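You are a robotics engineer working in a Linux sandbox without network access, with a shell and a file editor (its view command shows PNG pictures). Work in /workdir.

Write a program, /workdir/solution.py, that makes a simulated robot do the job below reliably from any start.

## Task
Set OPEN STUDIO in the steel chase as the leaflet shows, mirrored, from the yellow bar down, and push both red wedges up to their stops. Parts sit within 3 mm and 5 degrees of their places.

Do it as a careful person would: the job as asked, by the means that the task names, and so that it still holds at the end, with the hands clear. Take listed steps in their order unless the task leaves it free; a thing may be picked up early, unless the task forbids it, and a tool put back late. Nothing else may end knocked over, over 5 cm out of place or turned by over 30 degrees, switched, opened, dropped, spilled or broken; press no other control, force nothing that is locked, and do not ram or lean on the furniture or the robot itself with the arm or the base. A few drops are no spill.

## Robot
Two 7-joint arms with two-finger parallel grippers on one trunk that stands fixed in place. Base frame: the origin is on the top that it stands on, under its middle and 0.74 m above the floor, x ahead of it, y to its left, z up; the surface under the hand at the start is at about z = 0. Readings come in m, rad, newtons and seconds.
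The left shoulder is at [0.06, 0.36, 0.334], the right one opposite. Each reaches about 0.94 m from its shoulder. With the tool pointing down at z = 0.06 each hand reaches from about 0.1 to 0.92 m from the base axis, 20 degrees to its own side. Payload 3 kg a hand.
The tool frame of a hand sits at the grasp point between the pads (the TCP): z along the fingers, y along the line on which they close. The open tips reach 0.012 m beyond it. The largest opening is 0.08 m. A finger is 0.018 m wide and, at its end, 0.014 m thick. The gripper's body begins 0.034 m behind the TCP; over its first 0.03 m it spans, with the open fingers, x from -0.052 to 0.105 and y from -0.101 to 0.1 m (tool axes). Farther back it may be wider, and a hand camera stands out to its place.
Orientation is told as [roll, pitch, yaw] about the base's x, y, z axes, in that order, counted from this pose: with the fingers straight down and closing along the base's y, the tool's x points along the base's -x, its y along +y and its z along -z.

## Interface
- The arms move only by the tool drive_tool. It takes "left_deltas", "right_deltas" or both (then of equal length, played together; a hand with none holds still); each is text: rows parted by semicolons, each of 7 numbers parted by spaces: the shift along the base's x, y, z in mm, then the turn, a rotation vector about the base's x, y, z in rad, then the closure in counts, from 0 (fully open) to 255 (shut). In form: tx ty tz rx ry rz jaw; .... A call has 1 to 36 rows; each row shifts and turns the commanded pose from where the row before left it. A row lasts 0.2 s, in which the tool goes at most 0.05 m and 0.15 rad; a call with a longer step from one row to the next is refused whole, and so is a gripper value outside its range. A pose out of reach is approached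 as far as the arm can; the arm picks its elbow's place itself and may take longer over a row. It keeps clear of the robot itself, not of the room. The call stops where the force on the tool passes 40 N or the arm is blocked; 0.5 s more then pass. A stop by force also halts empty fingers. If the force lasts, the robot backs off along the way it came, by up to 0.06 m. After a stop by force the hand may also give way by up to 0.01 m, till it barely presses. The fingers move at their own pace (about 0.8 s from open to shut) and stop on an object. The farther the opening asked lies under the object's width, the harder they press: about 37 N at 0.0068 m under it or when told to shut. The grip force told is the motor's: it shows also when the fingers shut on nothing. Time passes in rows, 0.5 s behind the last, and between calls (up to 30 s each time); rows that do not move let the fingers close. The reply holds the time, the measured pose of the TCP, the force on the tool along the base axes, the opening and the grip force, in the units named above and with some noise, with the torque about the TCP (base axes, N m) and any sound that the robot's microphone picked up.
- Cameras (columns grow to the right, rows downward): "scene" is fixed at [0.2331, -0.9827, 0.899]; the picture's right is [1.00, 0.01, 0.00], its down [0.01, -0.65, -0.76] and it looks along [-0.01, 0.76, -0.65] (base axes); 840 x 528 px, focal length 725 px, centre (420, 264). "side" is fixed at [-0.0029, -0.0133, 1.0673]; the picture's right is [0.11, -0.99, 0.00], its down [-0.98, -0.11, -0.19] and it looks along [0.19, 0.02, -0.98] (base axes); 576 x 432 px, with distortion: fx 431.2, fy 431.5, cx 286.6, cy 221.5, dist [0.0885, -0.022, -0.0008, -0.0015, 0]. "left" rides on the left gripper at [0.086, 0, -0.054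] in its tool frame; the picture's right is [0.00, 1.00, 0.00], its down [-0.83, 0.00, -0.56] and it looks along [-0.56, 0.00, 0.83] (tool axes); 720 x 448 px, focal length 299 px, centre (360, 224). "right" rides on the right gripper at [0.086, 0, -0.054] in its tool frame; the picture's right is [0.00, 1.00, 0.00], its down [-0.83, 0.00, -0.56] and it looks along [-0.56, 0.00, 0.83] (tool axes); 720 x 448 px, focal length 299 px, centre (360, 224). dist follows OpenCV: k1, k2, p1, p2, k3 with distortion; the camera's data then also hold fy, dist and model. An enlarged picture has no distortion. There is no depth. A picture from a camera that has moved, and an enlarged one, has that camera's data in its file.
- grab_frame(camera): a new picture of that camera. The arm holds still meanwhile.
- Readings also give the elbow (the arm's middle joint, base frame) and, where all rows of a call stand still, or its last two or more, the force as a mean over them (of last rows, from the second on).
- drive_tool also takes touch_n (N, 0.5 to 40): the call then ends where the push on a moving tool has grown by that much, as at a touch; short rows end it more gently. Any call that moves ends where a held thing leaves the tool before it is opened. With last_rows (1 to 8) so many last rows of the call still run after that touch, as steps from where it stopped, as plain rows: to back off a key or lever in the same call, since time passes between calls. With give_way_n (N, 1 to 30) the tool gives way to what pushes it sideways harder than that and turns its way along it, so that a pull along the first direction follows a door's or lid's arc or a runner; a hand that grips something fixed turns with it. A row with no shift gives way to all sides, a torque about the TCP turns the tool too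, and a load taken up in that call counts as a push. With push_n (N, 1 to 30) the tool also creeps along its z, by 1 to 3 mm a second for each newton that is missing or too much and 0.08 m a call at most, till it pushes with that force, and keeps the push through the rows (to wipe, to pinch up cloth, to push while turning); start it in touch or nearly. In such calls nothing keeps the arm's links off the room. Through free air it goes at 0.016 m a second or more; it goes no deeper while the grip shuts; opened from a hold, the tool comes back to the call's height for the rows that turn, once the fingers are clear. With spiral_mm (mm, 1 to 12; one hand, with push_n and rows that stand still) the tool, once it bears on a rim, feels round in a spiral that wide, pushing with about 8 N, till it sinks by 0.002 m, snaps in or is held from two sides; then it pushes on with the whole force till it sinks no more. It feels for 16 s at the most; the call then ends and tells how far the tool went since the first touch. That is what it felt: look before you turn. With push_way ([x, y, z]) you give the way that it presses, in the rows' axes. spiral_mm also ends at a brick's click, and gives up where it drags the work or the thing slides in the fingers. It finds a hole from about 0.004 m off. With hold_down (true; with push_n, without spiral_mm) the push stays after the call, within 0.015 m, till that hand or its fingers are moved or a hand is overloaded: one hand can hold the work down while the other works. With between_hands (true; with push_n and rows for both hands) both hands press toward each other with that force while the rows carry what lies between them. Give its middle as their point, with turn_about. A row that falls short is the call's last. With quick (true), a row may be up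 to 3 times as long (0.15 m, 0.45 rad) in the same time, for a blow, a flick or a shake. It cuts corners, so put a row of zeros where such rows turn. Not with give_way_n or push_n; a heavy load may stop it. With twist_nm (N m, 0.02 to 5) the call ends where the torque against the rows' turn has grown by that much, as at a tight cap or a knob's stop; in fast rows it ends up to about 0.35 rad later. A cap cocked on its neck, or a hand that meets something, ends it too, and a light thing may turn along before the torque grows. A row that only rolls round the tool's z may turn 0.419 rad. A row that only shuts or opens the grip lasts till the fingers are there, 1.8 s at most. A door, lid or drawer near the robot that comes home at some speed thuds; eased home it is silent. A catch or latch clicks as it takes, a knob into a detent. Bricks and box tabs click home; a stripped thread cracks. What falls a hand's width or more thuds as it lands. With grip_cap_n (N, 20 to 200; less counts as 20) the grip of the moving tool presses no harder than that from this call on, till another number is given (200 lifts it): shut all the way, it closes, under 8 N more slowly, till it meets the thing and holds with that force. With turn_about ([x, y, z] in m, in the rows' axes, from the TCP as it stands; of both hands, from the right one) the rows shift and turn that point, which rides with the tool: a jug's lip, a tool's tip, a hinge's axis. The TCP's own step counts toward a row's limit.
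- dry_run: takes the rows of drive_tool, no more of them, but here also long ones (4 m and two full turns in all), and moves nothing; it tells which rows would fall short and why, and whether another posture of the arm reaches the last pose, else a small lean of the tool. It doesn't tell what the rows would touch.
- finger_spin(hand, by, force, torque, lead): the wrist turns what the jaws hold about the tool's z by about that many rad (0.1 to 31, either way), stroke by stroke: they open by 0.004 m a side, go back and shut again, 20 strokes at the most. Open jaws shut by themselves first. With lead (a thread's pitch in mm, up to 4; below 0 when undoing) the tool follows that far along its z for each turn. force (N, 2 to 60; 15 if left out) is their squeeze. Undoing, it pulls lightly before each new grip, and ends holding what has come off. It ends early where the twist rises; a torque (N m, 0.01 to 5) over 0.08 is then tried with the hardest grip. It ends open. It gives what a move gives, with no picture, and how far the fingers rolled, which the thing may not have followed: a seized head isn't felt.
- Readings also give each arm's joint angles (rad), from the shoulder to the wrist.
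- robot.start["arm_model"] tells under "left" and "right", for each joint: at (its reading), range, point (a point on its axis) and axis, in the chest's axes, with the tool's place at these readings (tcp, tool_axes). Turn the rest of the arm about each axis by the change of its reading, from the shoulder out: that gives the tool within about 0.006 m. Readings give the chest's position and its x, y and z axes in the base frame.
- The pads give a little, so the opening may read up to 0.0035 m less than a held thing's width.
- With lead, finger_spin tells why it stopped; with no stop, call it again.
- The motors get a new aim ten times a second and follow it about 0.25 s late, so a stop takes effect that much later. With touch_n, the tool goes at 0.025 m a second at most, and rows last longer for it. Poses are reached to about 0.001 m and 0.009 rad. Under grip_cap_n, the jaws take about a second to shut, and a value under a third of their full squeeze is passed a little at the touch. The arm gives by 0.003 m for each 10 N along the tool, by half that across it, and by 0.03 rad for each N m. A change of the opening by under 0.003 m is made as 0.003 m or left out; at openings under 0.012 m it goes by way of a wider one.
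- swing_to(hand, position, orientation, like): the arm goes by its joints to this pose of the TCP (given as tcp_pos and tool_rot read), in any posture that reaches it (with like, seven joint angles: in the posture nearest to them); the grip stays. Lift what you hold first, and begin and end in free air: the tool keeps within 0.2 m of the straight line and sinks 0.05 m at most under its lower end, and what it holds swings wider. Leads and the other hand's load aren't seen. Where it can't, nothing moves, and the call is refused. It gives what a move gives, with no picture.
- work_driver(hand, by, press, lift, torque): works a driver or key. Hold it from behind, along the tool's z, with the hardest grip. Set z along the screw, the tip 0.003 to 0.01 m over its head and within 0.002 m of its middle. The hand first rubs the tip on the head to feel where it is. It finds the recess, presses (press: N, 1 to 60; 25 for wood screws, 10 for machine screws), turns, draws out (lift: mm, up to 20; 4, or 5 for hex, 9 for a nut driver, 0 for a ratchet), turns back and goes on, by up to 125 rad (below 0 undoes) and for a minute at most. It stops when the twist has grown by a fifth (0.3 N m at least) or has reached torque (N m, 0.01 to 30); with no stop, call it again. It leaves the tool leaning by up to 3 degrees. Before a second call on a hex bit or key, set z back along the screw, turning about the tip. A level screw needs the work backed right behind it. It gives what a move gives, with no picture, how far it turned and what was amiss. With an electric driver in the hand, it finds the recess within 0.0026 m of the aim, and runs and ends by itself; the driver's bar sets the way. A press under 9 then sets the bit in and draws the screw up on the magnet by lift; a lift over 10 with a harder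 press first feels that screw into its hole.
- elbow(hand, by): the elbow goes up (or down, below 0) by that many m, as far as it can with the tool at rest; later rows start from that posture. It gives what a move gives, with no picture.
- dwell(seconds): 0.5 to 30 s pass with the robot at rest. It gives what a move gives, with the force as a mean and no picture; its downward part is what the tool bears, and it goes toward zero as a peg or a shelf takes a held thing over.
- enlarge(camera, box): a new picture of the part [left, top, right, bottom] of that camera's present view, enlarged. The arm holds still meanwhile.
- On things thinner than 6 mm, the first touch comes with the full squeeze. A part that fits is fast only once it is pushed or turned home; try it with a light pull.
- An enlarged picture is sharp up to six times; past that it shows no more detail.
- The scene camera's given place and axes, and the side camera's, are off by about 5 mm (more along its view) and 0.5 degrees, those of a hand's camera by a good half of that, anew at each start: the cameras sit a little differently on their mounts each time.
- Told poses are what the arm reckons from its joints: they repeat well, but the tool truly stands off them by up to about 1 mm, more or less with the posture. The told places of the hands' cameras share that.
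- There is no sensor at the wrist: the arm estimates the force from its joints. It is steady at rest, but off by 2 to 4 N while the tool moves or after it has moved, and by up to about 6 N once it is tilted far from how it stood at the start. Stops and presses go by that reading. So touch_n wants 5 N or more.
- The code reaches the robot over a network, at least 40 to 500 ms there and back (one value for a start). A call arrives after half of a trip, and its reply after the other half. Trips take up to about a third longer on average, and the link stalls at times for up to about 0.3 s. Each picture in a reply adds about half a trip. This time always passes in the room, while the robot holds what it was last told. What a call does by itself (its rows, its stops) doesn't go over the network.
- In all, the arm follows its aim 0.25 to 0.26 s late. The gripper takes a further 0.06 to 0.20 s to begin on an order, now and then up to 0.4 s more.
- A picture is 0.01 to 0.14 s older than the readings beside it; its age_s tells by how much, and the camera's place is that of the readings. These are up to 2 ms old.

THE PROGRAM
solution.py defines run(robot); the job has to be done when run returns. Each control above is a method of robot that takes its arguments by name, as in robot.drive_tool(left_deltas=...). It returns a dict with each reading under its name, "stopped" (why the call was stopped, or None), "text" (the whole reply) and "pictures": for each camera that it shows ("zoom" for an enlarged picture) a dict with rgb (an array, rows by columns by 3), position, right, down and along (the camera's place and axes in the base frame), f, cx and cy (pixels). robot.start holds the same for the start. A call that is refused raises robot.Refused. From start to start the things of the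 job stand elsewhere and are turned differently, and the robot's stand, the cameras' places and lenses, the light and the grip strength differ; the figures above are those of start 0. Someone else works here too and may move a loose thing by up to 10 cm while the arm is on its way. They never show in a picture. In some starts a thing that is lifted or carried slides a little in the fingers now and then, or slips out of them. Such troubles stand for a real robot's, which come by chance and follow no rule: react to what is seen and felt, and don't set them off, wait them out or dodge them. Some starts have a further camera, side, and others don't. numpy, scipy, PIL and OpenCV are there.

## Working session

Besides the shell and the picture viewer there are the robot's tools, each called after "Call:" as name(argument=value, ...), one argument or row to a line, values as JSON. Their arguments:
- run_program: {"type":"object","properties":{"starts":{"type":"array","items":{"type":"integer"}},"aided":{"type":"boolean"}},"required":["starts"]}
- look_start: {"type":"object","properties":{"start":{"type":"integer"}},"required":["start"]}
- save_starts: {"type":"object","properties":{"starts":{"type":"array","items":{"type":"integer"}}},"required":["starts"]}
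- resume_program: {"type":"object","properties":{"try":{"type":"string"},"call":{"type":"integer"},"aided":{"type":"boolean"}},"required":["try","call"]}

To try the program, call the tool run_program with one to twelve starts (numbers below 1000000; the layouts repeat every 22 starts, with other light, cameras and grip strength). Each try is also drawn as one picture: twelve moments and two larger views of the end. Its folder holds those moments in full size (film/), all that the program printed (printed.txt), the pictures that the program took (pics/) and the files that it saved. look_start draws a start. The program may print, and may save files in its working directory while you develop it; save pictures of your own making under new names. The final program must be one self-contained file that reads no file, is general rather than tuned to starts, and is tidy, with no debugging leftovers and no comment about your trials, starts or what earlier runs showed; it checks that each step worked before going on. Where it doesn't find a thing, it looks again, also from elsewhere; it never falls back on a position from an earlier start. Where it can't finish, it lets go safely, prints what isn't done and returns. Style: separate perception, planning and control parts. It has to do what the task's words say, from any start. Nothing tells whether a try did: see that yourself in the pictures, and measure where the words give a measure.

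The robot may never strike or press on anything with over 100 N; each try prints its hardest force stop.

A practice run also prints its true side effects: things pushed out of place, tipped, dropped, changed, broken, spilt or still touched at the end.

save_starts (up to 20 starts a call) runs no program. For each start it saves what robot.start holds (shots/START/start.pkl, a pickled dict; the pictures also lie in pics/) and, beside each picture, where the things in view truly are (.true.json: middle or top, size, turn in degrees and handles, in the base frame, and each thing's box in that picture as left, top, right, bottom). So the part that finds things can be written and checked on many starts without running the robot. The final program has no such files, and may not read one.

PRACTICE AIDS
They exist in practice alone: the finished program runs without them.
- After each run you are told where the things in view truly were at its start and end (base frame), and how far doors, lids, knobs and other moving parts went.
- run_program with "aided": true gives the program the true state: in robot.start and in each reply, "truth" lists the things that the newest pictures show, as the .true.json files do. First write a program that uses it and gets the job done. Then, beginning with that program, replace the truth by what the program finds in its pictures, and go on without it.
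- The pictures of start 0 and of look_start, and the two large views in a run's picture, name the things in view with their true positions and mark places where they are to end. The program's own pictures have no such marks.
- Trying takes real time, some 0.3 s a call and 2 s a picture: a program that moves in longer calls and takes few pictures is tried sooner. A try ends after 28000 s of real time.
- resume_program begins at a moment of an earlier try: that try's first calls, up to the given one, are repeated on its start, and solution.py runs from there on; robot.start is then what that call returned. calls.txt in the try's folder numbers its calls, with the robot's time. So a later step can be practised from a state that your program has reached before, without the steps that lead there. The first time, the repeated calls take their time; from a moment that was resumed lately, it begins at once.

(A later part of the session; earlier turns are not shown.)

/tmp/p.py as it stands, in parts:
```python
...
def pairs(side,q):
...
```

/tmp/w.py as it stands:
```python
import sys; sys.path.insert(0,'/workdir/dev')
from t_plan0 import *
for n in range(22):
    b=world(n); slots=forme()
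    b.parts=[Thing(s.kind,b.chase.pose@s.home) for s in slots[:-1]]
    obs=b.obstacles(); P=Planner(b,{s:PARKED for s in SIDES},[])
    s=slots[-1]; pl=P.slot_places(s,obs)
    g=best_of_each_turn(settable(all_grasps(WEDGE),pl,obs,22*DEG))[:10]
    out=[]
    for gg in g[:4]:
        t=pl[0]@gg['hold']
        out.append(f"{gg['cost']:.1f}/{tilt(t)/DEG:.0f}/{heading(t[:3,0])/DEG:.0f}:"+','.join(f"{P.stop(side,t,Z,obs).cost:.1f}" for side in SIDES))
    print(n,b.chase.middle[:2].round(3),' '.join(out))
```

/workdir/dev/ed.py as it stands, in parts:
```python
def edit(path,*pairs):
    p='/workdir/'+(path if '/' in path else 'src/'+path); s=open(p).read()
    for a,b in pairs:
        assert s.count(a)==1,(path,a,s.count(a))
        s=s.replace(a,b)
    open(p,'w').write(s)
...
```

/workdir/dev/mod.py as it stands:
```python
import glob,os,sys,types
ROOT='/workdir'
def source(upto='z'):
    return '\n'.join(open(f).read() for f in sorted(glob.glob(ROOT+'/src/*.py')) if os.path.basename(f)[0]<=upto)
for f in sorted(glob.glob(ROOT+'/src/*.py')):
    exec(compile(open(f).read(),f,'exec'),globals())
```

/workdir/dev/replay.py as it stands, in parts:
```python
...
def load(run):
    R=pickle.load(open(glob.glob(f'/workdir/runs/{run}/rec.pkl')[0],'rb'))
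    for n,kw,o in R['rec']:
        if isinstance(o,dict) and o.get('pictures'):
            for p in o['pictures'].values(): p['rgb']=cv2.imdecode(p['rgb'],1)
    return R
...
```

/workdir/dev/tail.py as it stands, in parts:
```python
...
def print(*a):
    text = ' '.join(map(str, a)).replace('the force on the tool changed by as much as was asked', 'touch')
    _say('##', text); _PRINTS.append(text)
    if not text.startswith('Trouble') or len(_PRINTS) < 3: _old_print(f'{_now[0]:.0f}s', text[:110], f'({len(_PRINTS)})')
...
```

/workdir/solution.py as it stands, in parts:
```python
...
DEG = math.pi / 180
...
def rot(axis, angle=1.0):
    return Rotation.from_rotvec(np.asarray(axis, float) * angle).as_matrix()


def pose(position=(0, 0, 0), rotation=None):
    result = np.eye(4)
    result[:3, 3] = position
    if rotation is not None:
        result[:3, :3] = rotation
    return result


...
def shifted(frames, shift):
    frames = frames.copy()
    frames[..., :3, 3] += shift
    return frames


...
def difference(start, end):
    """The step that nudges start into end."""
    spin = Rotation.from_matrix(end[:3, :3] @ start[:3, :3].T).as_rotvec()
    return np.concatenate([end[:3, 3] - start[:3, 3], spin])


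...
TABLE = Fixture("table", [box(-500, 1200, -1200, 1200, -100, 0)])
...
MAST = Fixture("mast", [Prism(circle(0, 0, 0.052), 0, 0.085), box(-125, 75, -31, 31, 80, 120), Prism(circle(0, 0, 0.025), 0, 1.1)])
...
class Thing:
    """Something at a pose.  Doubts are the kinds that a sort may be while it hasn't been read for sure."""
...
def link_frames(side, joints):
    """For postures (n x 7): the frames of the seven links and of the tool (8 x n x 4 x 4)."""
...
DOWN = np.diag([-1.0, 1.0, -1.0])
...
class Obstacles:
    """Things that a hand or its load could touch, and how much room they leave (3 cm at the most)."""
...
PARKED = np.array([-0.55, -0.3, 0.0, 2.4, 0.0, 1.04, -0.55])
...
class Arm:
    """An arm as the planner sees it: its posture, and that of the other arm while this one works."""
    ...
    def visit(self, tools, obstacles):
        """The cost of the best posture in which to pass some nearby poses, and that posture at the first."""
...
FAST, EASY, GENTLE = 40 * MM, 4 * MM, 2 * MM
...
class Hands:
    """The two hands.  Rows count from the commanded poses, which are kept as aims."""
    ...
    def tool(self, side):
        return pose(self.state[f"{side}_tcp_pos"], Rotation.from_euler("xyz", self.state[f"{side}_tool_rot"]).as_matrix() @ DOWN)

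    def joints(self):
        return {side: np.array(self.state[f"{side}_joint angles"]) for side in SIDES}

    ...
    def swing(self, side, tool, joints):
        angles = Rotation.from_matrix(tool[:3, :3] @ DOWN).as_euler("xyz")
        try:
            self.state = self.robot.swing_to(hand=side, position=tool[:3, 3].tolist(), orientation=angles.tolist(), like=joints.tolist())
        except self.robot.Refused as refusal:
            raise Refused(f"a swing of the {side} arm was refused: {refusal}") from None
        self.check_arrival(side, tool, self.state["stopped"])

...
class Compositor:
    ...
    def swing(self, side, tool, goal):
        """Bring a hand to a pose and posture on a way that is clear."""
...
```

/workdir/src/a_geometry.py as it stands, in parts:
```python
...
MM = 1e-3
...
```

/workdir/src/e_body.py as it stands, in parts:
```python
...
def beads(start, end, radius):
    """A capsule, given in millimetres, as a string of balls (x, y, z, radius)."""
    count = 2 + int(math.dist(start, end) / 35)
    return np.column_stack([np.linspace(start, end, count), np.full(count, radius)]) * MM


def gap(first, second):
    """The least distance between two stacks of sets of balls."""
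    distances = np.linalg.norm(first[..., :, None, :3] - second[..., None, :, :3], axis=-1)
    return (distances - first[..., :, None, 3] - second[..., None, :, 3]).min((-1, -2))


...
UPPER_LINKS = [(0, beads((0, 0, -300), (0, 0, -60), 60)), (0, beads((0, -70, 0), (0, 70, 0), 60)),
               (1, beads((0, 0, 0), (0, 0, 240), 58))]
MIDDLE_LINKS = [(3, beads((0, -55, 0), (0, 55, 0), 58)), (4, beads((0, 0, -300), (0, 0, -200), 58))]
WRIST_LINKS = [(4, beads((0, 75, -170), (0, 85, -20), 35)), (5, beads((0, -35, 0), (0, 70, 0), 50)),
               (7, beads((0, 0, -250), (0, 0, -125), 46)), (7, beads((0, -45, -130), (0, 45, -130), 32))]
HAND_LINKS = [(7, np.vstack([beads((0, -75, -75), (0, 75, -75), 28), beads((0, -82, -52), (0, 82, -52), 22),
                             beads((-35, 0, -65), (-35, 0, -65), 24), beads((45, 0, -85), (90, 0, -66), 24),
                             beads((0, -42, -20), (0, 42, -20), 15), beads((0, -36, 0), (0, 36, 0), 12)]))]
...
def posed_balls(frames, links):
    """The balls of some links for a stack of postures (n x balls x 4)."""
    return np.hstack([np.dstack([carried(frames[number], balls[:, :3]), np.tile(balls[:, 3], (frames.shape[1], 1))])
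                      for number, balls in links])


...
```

```bash
cd /workdir && ls dev runs | head -80; cat dev/exp_probe.py | head -60; cat build.py
```

```text
dev:
body.py
cal.pkl
calib.py
calls.py
collect_survey.py
data.py
ed.py
exp_head.py
exp_mast.py
exp_probe.py
exp_reach.py
found0.pkl
found1.pkl
found10.pkl
found11.pkl
found12.pkl
found13.pkl
found14.pkl
found15.pkl
found16.pkl
found17.pkl
found18.pkl
found19.pkl
found2.pkl
found20.pkl
found21.pkl
found3.pkl
found4.pkl
found5.pkl
found6.pkl
found7.pkl
found8.pkl
found9.pkl
glyphs.py
hard.py
m0.npy
mk_probe.py
mk_reach.py
mod.py
replay.py
show_survey.py
swings.py
swings2.py
swings3.py
t_calib.py
t_chase.py
t_crop.py
t_dbg.py
t_detect.py
t_dims.py
t_drift.py
t_frames.py
t_h.py
t_inhand.py
t_leaf.py
t_mast.py
t_mast2.py
t_one.py
t_pad.py
t_plan0.py
t_plan1.py
t_plan2.py
t_route.py
t_show.py
t_slide.py
t_zoomhand.py
tail.py
track.py
util.py

runs:
002_start1
004_start0
005_start0
006_start0
007_start0
008_start0
008_start10
008_start13
import re
def one(a,b,jaw):
    d=difference(a,b); return ' '.join(f'{v:.4f}' for v in list(d[:3]*1000)+list(d[3:]))+f' {jaw}'
def inward(az,r,z,tilt,roll,skew=0):
    R=rot(Z,az+skew)@rot(Y,tilt)@DOWN@rot(Z,roll)
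    return pose([0.06+r*np.cos(az),0.36+r*np.sin(az),z],R)
def run(robot):
    np.set_printoptions(precision=2,suppress=True,linewidth=200)
    st=robot.start; rng=np.random.default_rng(1)
    job=min(JOBS,key=lambda j:np.linalg.norm(np.array(j['id'])-st['left_tcp_pos']))
    home=pose([0.40,0.40,0.38],DOWN)
    st=go(robot,st,'left',home); qh=np.array(st['left_joint angles'])
    for name,c in job.get('glyphs',[]):
        s='left' if c[1]>0.08 else 'right'
        x=max(c[0],0.30 if c[1]>0.2 else 0.2); T=cam([x,c[1],0.20],0,0.3 if c[0]>0.25 else 0.1)
        if s=='right': st=go(robot,st,'left',home)
        st=go(robot,st,s,T); T=tool(st,s)
        C=T@pose([0.086,0,-0.054],np.array([[0,-0.829,-0.559],[1,0,0],[0,-0.559,0.829]]))
        p=apply(inverse(C),c); u,v=p[:2]/p[2]*299+[360,224]; v=np.clip(v,50,398)
        r=robot.enlarge(camera=s,box=[int(u-80),int(v-50),int(u+80),int(v+50)])
        LOG.append(dict(tag=name,pic=r['pictures']['zoom'],c=c))
    for az,roll0 in job.get('az',[]):
        T=inward(az*DEG,0.24,0.2,45*DEG,roll0*DEG); Q=postures('left',T)
        ok=[]
        for q in Q:
            path=np.linspace(qh,q,12); F=link_frames('left',path); B=posed_balls(F,LOWER_LINKS)
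            ok.append(min((B[...,2]-B[...,3]).min()-0.06,own_clearance('left',path).min()-0.03,0.1*np.minimum(q-JOINT_LOW,JOINT_HIGH-q).min())-0.004*abs(q-qh).sum())
        q=Q[np.argmax(ok)]
        try: st=swing(robot,'left',T,q)
        except robot.Refused: print('refused',az,roll0); continue
        T0=tool(st,'left'); t0=time.time()
        trials=[(z,90*DEG,roll0*DEG,0,0) for z in(0.01,0.03,0.05,0.08,0.12,0.16,0.2,0.26)]+[(0.03,90*DEG,roll0*DEG,0,255)] if roll0==0 else []
        trials+=[(rng.choice([0.02,0.02,0.1]),rng.uniform(10,70)*DEG,roll0*DEG+rng.uniform(-.5,.5),rng.uniform(-.8,.8),0) for k in range(14)]
        for z,tilt,roll,skew,jaw in trials:
            A=inward(az*DEG,0.26,z,tilt,roll,skew); B=inward(az*DEG,0.04,z,tilt,roll,skew)
            txt=robot.dry_run(left_deltas=one(T0,A,jaw)+';'+one(A,B,jaw))['text']
            LOG.append(dict(tag='dry',az=az,z=z,tilt=tilt,roll=roll,skew=skew,jaw=jaw,A=A,B=B,q0=np.array(st['left_joint angles']),T0=T0,text=txt))
        print(az,roll0,'real %.0f'%(time.time()-t0))
        try: st=swing(robot,'left',home,qh)
        except robot.Refused: break
    pickle.dump(LOG,open('log.pkl','wb'))
"""python3 build.py [final | dev [NAME=VALUE ...] | resume RUN CALL]"""
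import glob,sys,pickle
src='\n\n'.join(open(f).read().strip('\n')+'\n' for f in sorted(glob.glob('/workdir/src/*.py')))
if sys.argv[1:2]!=['final']:
    blob=None
    if sys.argv[1:2]==['resume']:
        R=pickle.load(open(glob.glob(f'/workdir/runs/{sys.argv[2]}*/rec.pkl')[0],'rb'))
        s=[s for s in R['snap'] if s.get('step') and s['call']<=int(sys.argv[3])][-1]; blob=pickle.dumps(s); print('resume at call',s['call'])
    src+=open('/workdir/dev/tail.py').read()+f'\n_RESUME = {blob!r}\n'+''.join(a+'\n' for a in sys.argv[2:] if '=' in a)
open('/workdir/solution.py','w').write(src)
compile(src,'solution.py','exec'); print(len(src.splitlines()),'lines')
```

```bash
cd /workdir && cat dev/tail.py; cat src/d_kinematics.py | head -40
```

```text
# ---------------- development only: trace and record ----------------
import pickle as _pickle, time as _time, traceback as _tb
_LOG, _REC, _SNAP = [], [], []
_KINDS = {k.name: k for k in ALL_KINDS}
def _f(v, k=1000, n=1): return '[' + ' '.join(f'{x*k:.{n}f}' for x in np.ravel(v)) + ']'
def _say(*a): _LOG.append(f'{_now[0]:6.0f} c{len(_REC):<4d}' + ' '.join(map(str, a)))
_now, _TRUTH = [0], []
def _true(p):
    if not _TRUTH: return ''
    t = min(_TRUTH, key=lambda t: math.dist(t['centre'], p.middle))
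    return f"| true {t['name'][:8]} {_f(p.middle - t['centre'], n=0)} t{t['tilt']}"
class _Rec:
    def __init__(self, robot): self.r, self.start, self.Refused = robot, robot.start, robot.Refused
    def __getattr__(self, name):
        def call(**kw):
            try: out = getattr(self.r, name)(**kw)
            except self.r.Refused as e:
                _REC.append((name, kw, str(e))); _say('REFUSED', name, str(e)[:200]); raise
            keep = dict(out)
            if out.get('truth') and out.get('pictures'): _TRUTH[:] = out['truth']['things'] if isinstance(out['truth'], dict) else out['truth']
            if keep.get('pictures'):
                keep['pictures'] = {c: {**p, 'rgb': cv2.imencode('.png', p['rgb'])[1]} for c, p in keep['pictures'].items()}
            _REC.append((name, kw, keep)); _now[0] = out.get('time', _now[0])
            if out.get('stopped'): _say('   STOP', name, out['stopped'].replace('the force on the tool changed by as much as was asked', 'touch').split(';')[0], 'of', len(str(kw.get('left_deltas') or kw.get('right_deltas')).split(';')))
            return out
        return call
def _wrap(cls, name, before=None, after=None):
    old = getattr(cls, name)
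    def new(self, *a, **k):
        if before: before(self, *a, **k)
        out = old(self, *a, **k)
        if after: after(self, out, *a, **k)
        return out
    setattr(cls, name, new)
def _offs(c):
    return ' '.join(f"{s.kind.name[:2]}{_f(c.bench.offset(p, s)[[0, 1]])}{c.bench.offset(p, s)[5]/DEG:.1f}" for s in c.slots if (p := c.bench.seated(s)))
def _snap(c):
    b = c.bench
    if b: _SNAP.append(dict(call=len(_REC), chase=b.chase.pose, slab=b.slab.pose, leaflets=[l.pose for l in b.leaflets],
        parts=[(p.kind.name, p.pose, ([k.name for k in p.doubts], p.inspected)) for p in b.parts], cams={s: (m.error, m.grey, m.table) for s, m in c.hands.cameras.items()},
        load=c.load and (c.load.side, c.load.part.kind.name, c.load.part.pose, c.load.width), state={k: v for k, v in c.hands.state.items() if k not in ('pictures', 'truth')},
        jaws=dict(c.hands.jaws), aims=dict(c.hands.aims), unclear=c.unclear))
_C, _LIMIT = [], 1700
def _limit(c):
    if _now[0] > _LIMIT: raise Stuck('dev time limit')
_wrap(Compositor, 'step', before=_limit)
_wrap(Hands, 'view', before=lambda h, *a, **k: _snap(_C[0]))
_wrap(Compositor, 'step', before=lambda c: (_snap(c), _SNAP and _SNAP[-1].update(step=True), _flush(False)))
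_wrap(Compositor, 'search', after=lambda c, o: _say('SEARCH', c.bench and ' '.join(p.kind.name[:3] + '?' * bool(p.doubts) for p in c.bench.parts), *[_f(difference(np.eye(4), m.error)) for m in c.hands.cameras.values()]))
_wrap(Compositor, 'inspect', before=lambda c, p: _say('inspect', p.kind.name, _f(p.middle, n=0), _f(p.pose[:3, 2], 1)), after=lambda c, o, p: _say('   ->', p.kind.name, _f(p.middle, n=0), _f(p.pose[:3, 2], 1), p in c.bench.parts))
_wrap(Compositor, 'look_around', after=lambda c, o: _say('LOOKED missing:', [k.name for k in c.bench.missing()], [(p.kind.name[:3], _f(p.middle, n=0), _f(p.pose[:3, 2], 1)) for p in c.bench.parts if p.doubts or c.bench.in_chase(p) and p not in c.seated()], _offs(c) if c.checked else ''))
_wrap(Compositor, 'pick', before=lambda c, m: _say('PICK', m.part.kind.name, _f(m.part.middle, n=0), m.pick.side, 'set' if m.slot else 'relay' if m.relay else 'lay', f"cost {m.cost:.1f} tilt {tilt(m.pick.tool)/DEG:.0f}/{tilt(m.put.tool)/DEG:.0f} w{m.grasp['width']*1000:.0f}", _f(m.grasp['hold'][:3, 3])),
      after=lambda c, o, m: _say('   picked' if o else '   REPLAN', f'{c.hands.opening(m.pick.side)*1000:.1f}'))
_wrap(Compositor, 'drag', before=lambda c, p: _say('DRAG', p.kind.name, _f(p.middle, n=0)), after=lambda c, o, p: _say('   ->', o, _f(p.middle, n=0)))
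_wrap(Compositor, 'push', before=lambda c, p, s, a: _say('  push', p.kind.name[:3], 'xy'[a], _f(c.bench.offset(p, s)[:2]), f'{c.bench.offset(p, s)[5]/DEG:.1f}'),
      after=lambda c, o, p, s, a: _say('     ->', _f(c.bench.offset(p, s)[:2]), f'{c.bench.offset(p, s)[5]/DEG:.1f}', 'chase', _f(c.bench.chase.middle)))
_wrap(Bench, 'refit', after=lambda b, o, v, p, k=(): _say('   refit', p.kind.name[:3], o and f'e{o.edges:.2f} f{o.fill:.2f} l{o.legibility:.2f} lean {lean(p.pose)/DEG:.0f}', _f(p.middle - _was[0]), _true(p)), before=lambda b, v, p, k=(): _was.__setitem__(0, p.middle))
_was = [0]
_old_fih = find_in_hand
def find_in_hand(view, load):
    out = _old_fih(view, load)
    _say('   in hand', out and (_f(difference(load.pose, out.pose)[:3]) + _f(difference(load.pose, out.pose)[3:], 1 / DEG) + f' {agreement([view.within(view.tool)], out):.2f}'))
    return out
_old_print = print
def print(*a):
    text = ' '.join(map(str, a)).replace('the force on the tool changed by as much as was asked', 'touch')
    _say('##', text); _PRINTS.append(text)
    if not text.startswith('Trouble') or len(_PRINTS) < 3: _old_print(f'{_now[0]:.0f}s', text[:110], f'({len(_PRINTS)})')
_PRINTS = []
def _flush(all=True):
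    open('trace.txt', 'w').write('\n'.join(_LOG) + '\n')
    if all: _pickle.dump(dict(rec=_REC, snap=_SNAP, start=_START[0]), open('rec.pkl', 'wb'))
_START = []
def restore(c, s):
    b = c.bench = Bench.__new__(Bench)
    b.chase, b.slab, b.leaflets = Thing(CHASE, s['chase']), Thing(SLAB, s['slab']), [Thing(LEAFLET, l) for l in s['leaflets']]
    b.parts = [Thing(_KINDS[k], p, [_KINDS[x] for x in d[0]], d[1]) for k, p, d in s['parts']]
    for side, (e, g, t) in s['cams'].items(): c.hands.cameras[side] = Camera(e, g, t)
    c.load = s['load'] and Load(s['load'][0], Thing(_KINDS[s['load'][1]], s['load'][2]), s['load'][3])
    c.hands.state, c.hands.jaws, c.unclear, c.hands.aims = s['state'], dict(s['jaws']), s['unclear'], dict(s['aims'])
_old_init = Compositor.__init__
def _init(c, robot):
    _old_init(c, robot); _C[:] = [c]
    if _RESUME:
        s = _pickle.loads(_RESUME); restore(c, s); c.searches = 0
        if not robot.start.get('pictures') or 'left' not in robot.start['pictures']: robot.start = {**robot.start, 'pictures': {k: {'rgb': np.zeros((448, 720, 3), np.uint8)} for k in SIDES}}
Compositor.__init__ = _init
_old_run = run
def run(robot):
    _START.append({k: v for k, v in robot.start.items() if k != 'truth'})
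    try: _old_run(_Rec(robot))
    except Exception:
        _say(_tb.format_exc()); _old_print(_tb.format_exc()[-900:])
    finally:
        if _C and _C[0].bench: _snap(_C[0]); _say('END', _offs(_C[0]), 'chase', _f(_C[0].bench.chase.middle))
        _flush()
# =====================================================================================
# Planning: the arms.  The left arm is the mirror image of the right one.
# =====================================================================================

SHOULDER = np.array([0.06, -0.36, 0.334])
MIRROR = np.diag([1.0, -1.0, 1.0, 1.0])
UPPER_ARM, FOREARM, ELBOW_OFFSET, WRIST_OFFSET, WRIST_TO_TCP = 0.316, 0.384, 0.0825, 0.088, 0.207
JOINT_LOW = np.array([-2.862, -1.728, -2.862, 0.105, -2.862, -0.576, -3.648])
JOINT_HIGH = np.array([2.862, 1.728, 2.862, 3.037, 2.862, 3.124, 2.077])


def spins(axis, angles):
    """A stack of poses turned about one of the three axes."""
    first, second = (axis + 1) % 3, (axis + 2) % 3
    frames = np.tile(np.eye(4), (len(angles), 1, 1))
    frames[:, first, first] = frames[:, second, second] = np.cos(angles)
    frames[:, second, first] = np.sin(angles)
    frames[:, first, second] = -np.sin(angles)
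    return frames


def link_frames(side, joints):
    """For postures (n x 7): the frames of the seven links and of the tool (8 x n x 4 x 4)."""
    q = np.atleast_2d(joints).T
    frames = [pose(SHOULDER) @ spins(2, q[0])]
    frames.append(frames[-1] @ spins(1, q[1]))
    frames.append(frames[-1] @ pose(UPPER_ARM * Z) @ spins(2, q[2]))
    frames.append(frames[-1] @ pose(ELBOW_OFFSET * X) @ spins(1, q[3]))
    frames.append(frames[-1] @ pose(FOREARM * Z - ELBOW_OFFSET * X) @ spins(2, q[4]))
    frames.append(frames[-1] @ spins(1, q[5]))
    frames.append(frames[-1] @ pose(-WRIST_OFFSET * X) @ spins(2, q[6]))
    frames.append(frames[-1] @ pose(WRIST_TO_TCP * Z))
    frames = np.array(frames)
    return MIRROR @ frames @ MIRROR if side == "left" else frames


def postures(side, tool, steps=120):
    """All postures within the joints' ranges that reach a pose, over steps of the last joint."""
    tool = MIRROR @ tool @ MIRROR if side == "left" else tool
    q7 = np.tile(np.linspace(JOINT_LOW[6], JOINT_HIGH[6], steps), 2)
```

```bash
cd /workdir && cat > dev/exp_arms.py <<'E'

import pickle
def run(robot):
    H=Hands(robot); LOG=[]
    def drive(side,T):
        try: H.drive(side,(T,FAST)); return 'ok'
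        except Trouble as e: return str(e)[:60]
    for park in (PARKED, PARKED+[-0.9,0,0,0,0,0,-0.9]):
        drive('left',shifted(H.tool('left'),(0.32-H.tool('left')[2,3])*Z))
        H.swing('left',link_frames('left',park)[-1,0],park)
        for yaw in (0,90,180):
            T=pose([0.33,0.08,0.16],rot(Z,yaw*DEG)@DOWN)
            c,q=Arm('right',H.joints()['right'],park).visit([T],Obstacles([Thing(TABLE),Thing(MAST)]))
            H.swing('right',T,q)
            for z,(x,y) in itertools.product((0.08,0.125),((0.233,0.33),(0.19,0.27))):
                drive('right',pose([x+0.05,y-0.17,z],T[:3,:3]))
                r=drive('right',pose([x,y,z],T[:3,:3]))
                LOG.append(dict(q=H.joints(),T=H.tool('right'),r=r,text=H.state['text'],yaw=yaw))
                drive('right',pose([x+0.05,y-0.17,z],T[:3,:3]))
            for y in (0.213,0.23,0.25):
                d=difference(H.aims['right'],pose([0.233,y,0.115],T[:3,:3]))
                LOG.append(dict(dry=robot.dry_run(right_deltas=' '.join(f'{v:.4f}' for v in (*d[:3]*1000,*d[3:]))+' 0;0 0 -70 0 0 0 0')['text'],yaw=yaw,y=y))
            drive('right',T)
    pickle.dump(LOG,open('log.pkl','wb'))
E
python3 build.py final && cat dev/exp_arms.py >> solution.py
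```

```text
2428 lines
```

Call:
run_program(
  starts=[2],
)

```text
start 2: the program ran to its end; ended at 137 s after 106 calls; force stops 0; side effects: none; picture: runs/018_start2/film.png
truly, at the start (base frame, m): spacing block middle [0.295, 0.033, 0.021], turned -91.0 degrees; letter o sort middle [0.334, 0.371, 0.024], turned -90.0 degrees; letter p sort middle [0.406, 0.415, 0.024], turned -42.0 degrees; letter e sort middle [0.13, 0.15, 0.012], turned -152.0 degrees; letter n sort middle [0.489, 0.412, 0.012], turned -163.0 degrees; spacing block middle [0.456, -0.004, 0.021], turned -151.0 degrees; letter s sort middle [0.484, 0.08, 0.016], turned -21.0 degrees; letter t sort middle [0.196, 0.293, 0.024], turned 154.0 degrees; letter u sort middle [0.477, 0.177, 0.012], turned -5.0 degrees; letter d sort middle [0.442, 0.346, 0.024], turned 83.0 degrees; letter i sort middle [0.159, 0.532, 0.012], turned -76.0 degrees; letter o sort middle [0.315, 0.513, 0.024], turned 100.0 degrees; reglet strip middle [0.159, -0.111, 0.015], turned -109.0 degrees; stepped foot stick middle [0.272, -0.08, 0.019], turned -90.0 degrees; quoin wedge middle [0.324, -0.216, 0.017], turned -113.0 degrees; quoin wedge middle [0.456, -0.075, 0.023], turned -50.0 degrees
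truly, at the end (base frame, m): spacing block middle [0.295, 0.033, 0.021], turned -91.0 degrees; letter o sort middle [0.334, 0.371, 0.024], turned -90.0 degrees; letter p sort middle [0.406, 0.415, 0.024], turned -42.0 degrees; letter e sort middle [0.13, 0.15, 0.012], turned -152.0 degrees; letter n sort middle [0.489, 0.412, 0.012], turned -163.0 degrees; spacing block middle [0.456, -0.004, 0.021], turned -151.0 degrees; letter s sort middle [0.484, 0.08, 0.016], turned -21.0 degrees; letter t sort middle [0.196, 0.293, 0.024], turned 154.0 degrees; letter u sort middle [0.477, 0.177, 0.012], turned -5.0 degrees; letter d sort middle [0.442, 0.346, 0.024], turned 83.0 degrees; letter i sort middle [0.159, 0.532, 0.012], turned -76.0 degrees; letter o sort middle [0.315, 0.513, 0.024], turned 100.0 degrees; reglet strip middle [0.159, -0.111, 0.015], turned -109.0 degrees; stepped foot stick middle [0.272, -0.08, 0.019], turned -90.0 degrees; quoin wedge middle [0.324, -0.216, 0.017], turned -113.0 degrees; quoin wedge middle [0.456, -0.075, 0.023], turned -50.0 degrees
```

```bash
cd /workdir && export OMP_NUM_THREADS=1 && cat > /tmp/a.py <<'E'
import sys; sys.path.insert(0,'/workdir/dev')
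from mod import *
import pickle
np.set_printoptions(precision=3,suppress=True,linewidth=200)
L=pickle.load(open('/workdir/runs/018_start2/log.pkl','rb'))
for l in L:
    if 'dry' in l: print('   dry',l['yaw'],l['y'],l['dry'][:150].replace('\n',' ')); continue
    fr,fl=link_frames('right',l['q']['right']),link_frames('left',l['q']['left'])
    mine=MIDDLE_LINKS+WRIST_LINKS+HAND_LINKS
    G=np.array([[gap(posed_balls(fr,[a])[0],posed_balls(fl,[b])[0]) for b in UPPER_LINKS] for a in mine])*1000
    print(l['yaw'],l['T'][:3,3],l['r'][:50],'fore',G[2].round(),'w5',G[3].round(),'w7',G[4].round(),'hand',G[6].round())
E
python3 /tmp/a.py
```

```text
0 [0.251 0.269 0.08 ] the right hand stopped 63 mm and 0 degrees short fore [104.  37. 107.] w5 [87. 25. 94.] w7 [104.  49. 105.] hand [ 51. 116. 149.]
0 [0.198 0.242 0.08 ] the right hand stopped 30 mm and 0 degrees short fore [122.  59. 125.] w5 [100.  40. 107.] w7 [76. 11. 78.] hand [ 45. 105. 144.]
0 [0.239 0.307 0.125] the right hand stopped 24 mm and 0 degrees short fore [134.  55. 127.] w5 [106.  30. 100.] w7 [82. 38. 84.] hand [22. 69. 95.]
0 [0.201 0.234 0.124] the right hand stopped 38 mm and 0 degrees short fore [191. 114. 185.] w5 [156.  81. 152.] w7 [83. 18. 86.] hand [ 53.  69. 115.]
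   dry 0 0.213 every row is in reach
   dry 0 0.23 every row is in reach
   dry 0 0.25 every row is in reach
90 [0.246 0.283 0.079] the right hand stopped 49 mm and 0 degrees short fore [115.  47. 118.] w5 [ 94.  33. 102.] w7 [96. 45. 98.] hand [ 48. 108. 140.]
90 [0.199 0.242 0.08 ] the right hand stopped 30 mm and 0 degrees short fore [143.  77. 145.] w5 [117.  55. 124.] w7 [77. 13. 79.] hand [ 47. 102. 137.]
90 [0.239 0.306 0.126] the right hand stopped 25 mm and 0 degrees short fore [134.  55. 127.] w5 [106.  30. 100.] w7 [81. 37. 83.] hand [29. 62. 92.]
90 [0.201 0.233 0.125] the right hand stopped 38 mm and 0 degrees short fore [191. 114. 184.] w5 [156.  80. 152.] w7 [83. 17. 85.] hand [ 54.  64. 109.]
   dry 90 0.213 every row is in reach
   dry 90 0.23 every row is in reach
   dry 90 0.25 every row is in reach
180 [0.232 0.329 0.079] ok fore [108.  45. 114.] w5 [81. 22. 88.] w7 [69. 33. 71.] hand [ 57. 132. 154.]
180 [0.197 0.241 0.08 ] the right hand stopped 29 mm and 0 degrees short fore [182. 117. 187.] w5 [147.  83. 153.] w7 [75. 11. 77.] hand [ 58. 119. 145.]
180 [0.238 0.313 0.125] the right hand stopped 18 mm and 0 degrees short fore [134.  56. 127.] w5 [105.  29.  99.] w7 [79. 37. 81.] hand [ 68.  96. 127.]
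180 [0.201 0.234 0.125] the right hand stopped 38 mm and 0 degrees short fore [198. 122. 193.] w5 [162.  86. 158.] w7 [84. 18. 86.] hand [ 62.  82. 115.]
   dry 180 0.213 every row is in reach
   dry 180 0.23 every row is in reach
   dry 180 0.25 every row is in reach
0 [0.247 0.278 0.08 ] the right hand stopped 54 mm and 0 degrees short fore [114.  84. 116.] w5 [ 94.  62. 101.] w7 [ 99.  33. 101.] hand [ 44. 114. 145.]
0 [0.198 0.247 0.08 ] the right hand stopped 24 mm and 0 degrees short fore [133. 119. 133.] w5 [108.  93. 115.] w7 [71. 19. 72.] hand [ 39. 105. 140.]
0 [0.244 0.291 0.124] the right hand stopped 40 mm and 0 degrees short fore [111.  68.  93.] w5 [88. 42. 78.] w7 [91. 24. 90.] hand [ 34.  70. 103.]
0 [0.197 0.243 0.125] the right hand stopped 28 mm and 0 degrees short fore [145. 120. 124.] w5 [117.  90. 105.] w7 [75. 23. 68.] hand [ 43.  66. 109.]
   dry 0 0.213 every row is in reach
   dry 0 0.23 every row is in reach
   dry 0 0.25 every row is in reach
90 [0.246 0.283 0.08 ] the right hand stopped 49 mm and 0 degrees short fore [107.  77. 109.] w5 [88. 56. 94.] w7 [95. 29. 98.] hand [ 47. 107. 137.]
90 [0.198 0.244 0.081] the right hand stopped 27 mm and 0 degrees short fore [134. 119. 134.] w5 [109.  94. 116.] w7 [74. 22. 74.] hand [ 45. 120. 135.]
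90 [0.244 0.292 0.125] the right hand stopped 39 mm and 0 degrees short fore [109.  66.  91.] w5 [87. 40. 76.] w7 [89. 23. 89.] hand [40. 64. 99.]
90 [0.198 0.243 0.125] the right hand stopped 28 mm and 0 degrees short fore [144. 118. 122.] w5 [116.  89. 103.] w7 [75. 23. 68.] hand [ 44.  84. 102.]
   dry 90 0.213 every row is in reach
   dry 90 0.23 every row is in reach
   dry 90 0.25 every row is in reach
180 [0.241 0.3   0.08 ] the right hand stopped 31 mm and 0 degrees short fore [90. 60. 93.] w5 [71. 39. 79.] w7 [85. 17. 87.] hand [ 75. 124. 165.]
180 [0.195 0.25  0.08 ] the right hand stopped 21 mm and 0 degrees short fore [128. 114. 129.] w5 [104.  89. 110.] w7 [70. 16. 70.] hand [ 54. 106. 143.]
180 [0.244 0.295 0.125] the right hand stopped 37 mm and 0 degrees short fore [107.  64.  89.] w5 [85. 37. 74.] w7 [90. 23. 90.] hand [ 80.  88. 135.]
180 [0.197 0.244 0.125] the right hand stopped 27 mm and 0 degrees short fore [143. 117. 121.] w5 [115.  87. 102.] w7 [74. 22. 68.] hand [ 56.  66. 111.]
   dry 180 0.213 every row is in reach
   dry 180 0.23 every row is in reach
   dry 180 0.25 every row is in reach
```

```bash
cd /workdir && export OMP_NUM_THREADS=1 && cat dev/ed.py && cat > /tmp/e.py <<'E'
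import sys; sys.path.insert(0,'/workdir/dev')
from ed import edit
edit('e_body','''UPPER_LINKS = [(0, beads((0, 0, -300), (0, 0, -60), 60)), (0, beads((0, -70, 0), (0, 70, 0), 60)),
               (1, beads((0, 0, 0), (0, 0, 240), 58))]
''','''STEM_LINKS = [(0, beads((0, 0, -300), (0, 0, -60), 60)), (1, beads((0, 0, 0), (0, 0, 240), 58))]
UPPER_LINKS = [*STEM_LINKS, (0, beads((0, -70, 0), (0, 70, 0), 60))]
''')
edit('e_body','''posed_balls(frames, UPPER_LINKS)[0] + (0, 0, 0, 35 * MM),
                                 posed_balls(frames, MIDDLE_LINKS + WRIST_LINKS + HAND_LINKS)[0]])''','''posed_balls(frames, STEM_LINKS)[0] + (0, 0, 0, 35 * MM),
                                 posed_balls(frames, UPPER_LINKS + MIDDLE_LINKS + WRIST_LINKS + HAND_LINKS)[0]])''')
E
python3 /tmp/e.py; python3 /tmp/w.py | sed -n '2,3p'; time python3 dev/t_plan0.py
```

```text
def edit(path,*pairs):
    p='/workdir/'+(path if '/' in path else 'src/'+path); s=open(p).read()
    for a,b in pairs:
        assert s.count(a)==1,(path,a,s.count(a))
        s=s.replace(a,b)
    open(p,'w').write(s)
def between(path,start,end,new):
    """replace from the text start up to (not including) the text end"""
    p='/workdir/'+(path if '/' in path else 'src/'+path); s=open(p).read()
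    assert s.count(start)==1,(path,start,s.count(start))
    i=s.index(start); j=s.index(end,i+1) if end else len(s)
    open(p,'w').write(s[:i]+new+s[j:])
1 [0.29 0.16] 1.5/0/0:4.0,inf 1.5/0/-180:3.8,inf 5.6/10/0:3.6,0.5 5.6/10/-180:3.6,0.6
2 [0.29 0.16] 1.5/0/-0:3.9,inf 1.5/0/180:3.8,inf 5.6/10/180:2.7,inf 5.6/10/-0:2.8,inf
0 20s/4 E:detr2.4t10/10v2 reg:detr3.8t40/33 T:detl4.9t50/50 T:layl2.5t30/53v1v1 wed:layl1.7t29/40 wed:layl3.3t20/56v1v1
1 44s/8 O:detr3.2t30/30v1 E:detr4.6t30/30 T:setl3.5t20/0 U:setr1.7t10/10!NOROUTE DRAGr0.5t0[-13. -22.   0.]v1 I:detr2.9t10/10v1 I:layr3.2t30/53 O:setl3.6t20/20 foo:detl3.2t0/0 foo:layl4.0t50/33v1 foo:layl4.6t20/56v1 wed:detr2.1t19/0 wed:detr2.0t10/10 wed:detr4.1t10/10 wed:setl6.3t0/0
2 19s/6 T:detl3.9t40/40 I:detl3.6t40/40 wed:detr2.6t12/30 wed:detr4.2t20/20 wed:setl6.4t0/0
3 27s/8 P:detl1.9t10/10 P:layl2.5t50/33 E:detr3.8t30/30v1v1 foo:detl3.1t20/20v1 foo:setl4.7t20/20v1 wed:detr2.7t30/30 wed:detl2.4t20/20v1
4 16s/3 E:detr6.1t30/30v1 reg:detr4.7t45/43 T:setr3.6t17/10v1v1 foo:setl4.3t0/0v1v1 wed:setr3.6t0/0 wed:detr2.4t40/40
5 11s/2 reg:setl3.7t20/20v1 S:detl2.9t16/20 T:detr2.9t20/20v1 I:setl3.6t20/20v1
6 12s/2 P:setl4.1t10/10 E:detr4.2t30/30v1 S:detl2.2t20/0 foo:setl3.5t0/0v1 wed:layr3.2t50/33v1v1
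7 21s/3 P:detl3.0t30/30 P:layr4.4t20/56v1v1 N:detr3.0t30/30 T:detl3.3t48/30 DRAGr2.4t45[-38. -65.   0.]v1 I:detr3.4t23/13v1v1 I:layr3.7t50/33 foo:setl3.5t0/0v1
8 36s/7 O:detl3.3t30/30 E:detr3.5t40/40v1 N:detl2.5t10/10v1 N:layl2.0t50/33 reg:setl3.6t10/10v1v1 T:detl5.5t60/53 O:detr3.0t20/20v1 O:setr4.3t10/10!NOROUTE!NOROUTE wed:detr2.2t19/30 wed:detr4.2t20/20 wed:setl6.3t0/0
9 22s/6 E:detr2.8t20/20 spa:layr4.1t50/26 reg:detr4.1t40/40v1 I:detr3.0t10/10 I:layr4.7t20/56 foo:detr3.9t38/30
10 17s/2 spa:detr2.9t19/20v1 reg:setl4.0t20/20v1 T:detr6.1t30/30v1v1 T:layr2.7t40/36v1 foo:detl3.4t10/10v1 wed:detr3.6t32/50
11 37s/7 spa:setr4.1t0/0v1 O:detr2.4t20/20v1 T:detl4.2t50/50 U:detr2.5t20/20 U:layr2.3t30/53 U:detr4.8t30/30 O:detl3.0t30/30 wed:layr2.8t30/53 wed:detr1.9t20/20 wed:detr4.2t20/20 wed:setr6.3t10/10
12 46s/7 E:detr2.9t26/40 T:detr3.1t40/40v1 T:detr4.9t30/30 T:setr4.6t10/10!NOROUTE!NOROUTE I:detl3.7t50/50 I:detl4.9t30/30 O:detl3.0t30/30 wed:detr1.8t0/0 wed:detr4.1t0/0 wed:setl6.3t0/0
13 7s/1 O:setl4.0t0/0 foo:setl3.8t0/0v1
14 18s/3 N:setl3.6t16/0 spa:layl3.8t30/46v1v1 reg:detl2.5t24/23 T:detr4.9t30/30v1 I:detl3.4t40/40 foo:detr4.0t40/40 wed:setr3.6t0/0
15 10s/2 T:detl3.2t40/40 I:layr3.2t22/53v1 wed:setl3.8t0/0v1
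16 24s/7 N:setl3.7t10/10 spa:setr4.1t15/20v1 T:detl4.0t40/40 U:detr1.9t0/0 U:layr2.2t30/53 D:setl3.9t10/10 I:detr3.9t50/50v4 O:setr3.6t10/10v1v3 wed:detr2.1t20/20 wed:detr4.2t20/20 wed:setl6.4t0/0
17 21s/3 spa:detr2.4t18/0 P:detl2.2t10/10 P:layr3.0t50/33 E:detr4.2t31/33v1 T:detl3.0t40/40 foo:setl3.9t0/0v1 wed:layl2.6t40/36 wed:layl2.6t50/33v1v1
18 35s/7 E:detr3.0t21/30 reg:detl4.3t0/0v1 reg:rell3.6t0/45  NOPARK  S:detr2.2t0/0 S:layr2.6t30/53 T:layl4.2t40/36 T:detl2.5t30/30 D:detr2.7t17/30 I:detl7.1t50/50 O:setr4.1t10/10v1v1 wed:detr2.5t37/0 wed:detr4.1t0/0 wed:setr6.2t10/10
19 13s/3 spa:detl2.4t9/20 T:detl3.6t40/40 foo:detr3.3t30/30
20 30s/6 E:detr2.6t18/30 S:detl3.2t13/10 T:detl4.5t50/50 T:setl3.8t0/0 O:setr3.6t20/20v1 wed:detr2.7t14/40 wed:layr2.0t50/33v1 wed:layl2.9t50/33 wed:detl1.9t10/10 wed:detl4.2t10/10 wed:setl5.6t0/0
21 42s/7 O:detl3.2t30/30 E:detl3.9t51/50 E:setl4.7t10/10 N:detl3.3t20/20 N:setr3.8t10/10v1v3 S:detr2.0t0/0 T:detr4.0t30/30v1v1 I:detl5.3t50/50 O:detr2.8t0/0v1 O:layl2.8t50/33 foo:setr4.1t0/0 wed:layr2.8t20/56 wed:detr1.9t20/20 wed:detr4.2t20/20 wed:setl6.3t0/0Traceback (most recent call last):
  File "/tmp/e.py", line 3, in <module>
    edit('e_body','''UPPER_LINKS = [(0, beads((0, 0, -300), (0, 0, -60), 60)), (0, beads((0, -70, 0), (0, 70, 0), 60)),
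    ~~~~^^^^^^^^^^^^^^^^^^^^^^^^^^^^^^^^^^^^^^^^^^^^^^^^^^^^^^^^^^^^^^^^^^^^^^^^^^^^^^^^^^^^^^^^^^^^^^^^^^^^^^^^^^^^^^^
                   (1, beads((0, 0, 0), (0, 0, 240), 58))]
                   ^^^^^^^^^^^^^^^^^^^^^^^^^^^^^^^^^^^^^^^
    ''','''STEM_LINKS = [(0, beads((0, 0, -300), (0, 0, -60), 60)), (1, beads((0, 0, 0), (0, 0, 240), 58))]
    ^^^^^^^^^^^^^^^^^^^^^^^^^^^^^^^^^^^^^^^^^^^^^^^^^^^^^^^^^^^^^^^^^^^^^^^^^^^^^^^^^^^^^^^^^^^^^^^^^^^^^^^
    UPPER_LINKS = [*STEM_LINKS, (0, beads((0, -70, 0), (0, 70, 0), 60))]
    ^^^^^^^^^^^^^^^^^^^^^^^^^^^^^^^^^^^^^^^^^^^^^^^^^^^^^^^^^^^^^^^^^^^^
    ''')
    ^^^^
  File "/workdir/dev/ed.py", line 2, in edit
    p='/workdir/'+(path if '/' in path else 'src/'+path); s=open(p).read()
                                                            ~~~~^^^
FileNotFoundError: [Errno 2] No such file or directory: '/workdir/src/e_body'

real	4m38.672s
user	8m28.413s
sys	0m14.332s
```

```bash
cd /workdir && export OMP_NUM_THREADS=1 && cat > dev/ed.py <<'E'
def _p(path): return '/workdir/'+(path if '/' in path else 'src/'+path+('' if path.endswith('.py') else '.py'))
def edit(path,*pairs):
    """edit(file, old, new) or edit(file, (old,new), ...)"""
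    if isinstance(pairs[0],str): pairs=[pairs]
    p=_p(path); s=open(p).read()
    for a,b in pairs:
        assert s.count(a)==1,(path,a,s.count(a))
        s=s.replace(a,b)
    open(p,'w').write(s)
def between(path,start,end,new):
    """replace from the text start up to (not including) the text end"""
    p=_p(path); s=open(p).read()
    assert s.count(start)==1,(path,start,s.count(start))
    i=s.index(start); j=s.index(end,i+1) if end else len(s)
    open(p,'w').write(s[:i]+new+s[j:])
E
python3 /tmp/e.py && python3 /tmp/w.py | sed -n '2,3p' && time python3 dev/t_plan0.py 1 2 8 11 12 18
```

```text
1 [0.29 0.16] 1.5/0/0:4.0,0.5 1.5/0/-180:3.8,0.6 5.6/10/0:3.6,0.5 5.6/10/-180:3.6,0.5
2 [0.29 0.16] 1.5/0/-0:3.9,0.5 1.5/0/180:3.8,0.6 5.6/10/180:2.7,inf 5.6/10/-0:2.8,inf
1 51s/13 E:detr3.5t20/20 T:setl3.5t20/0 DRAGr0.5t0[-13. -22.   0.]v1 I:detr2.9t10/10v1 I:layr3.2t30/53 foo:detr3.1t30/30 foo:layl4.5t50/33 foo:layl4.6t20/56v1 wed:detr2.1t19/0
2 11s/2 I:detl3.6t40/40 wed:setr4.4t22/0
8 19s/4 O:detl3.3t30/30 N:detl2.5t10/10v1 N:layl2.0t50/33 reg:setl3.6t10/10v1v1 T:detl5.5t60/53
11 18s/2 spa:setr4.1t0/0v1 T:detl4.2t50/50 U:detr2.4t20/20 U:layr2.3t30/53v1 U:setr4.5t10/10!NOROUTE!NOROUTE wed:layr2.8t30/53
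12 9s/2 T:setr4.1t20/20v1v1 I:detl3.7t50/50
18 26s/3 reg:detl4.2t10/3v1 reg:rell3.6t0/45  NOPARK  S:detr2.2t0/0 S:layr2.6t30/53 T:layl4.2t40/36 D:detr2.7t17/30 I:detl7.1t50/50 wed:detr2.5t37/0
real	1m17.484s
user	2m7.185s
sys	0m4.696s
```

```bash
cd /workdir && export OMP_NUM_THREADS=1 && python3 build.py dev _LIMIT=2300 && (nohup python3 dev/t_detect.py > /tmp/detect.txt 2>&1 &)
```

```text
2529 lines
```

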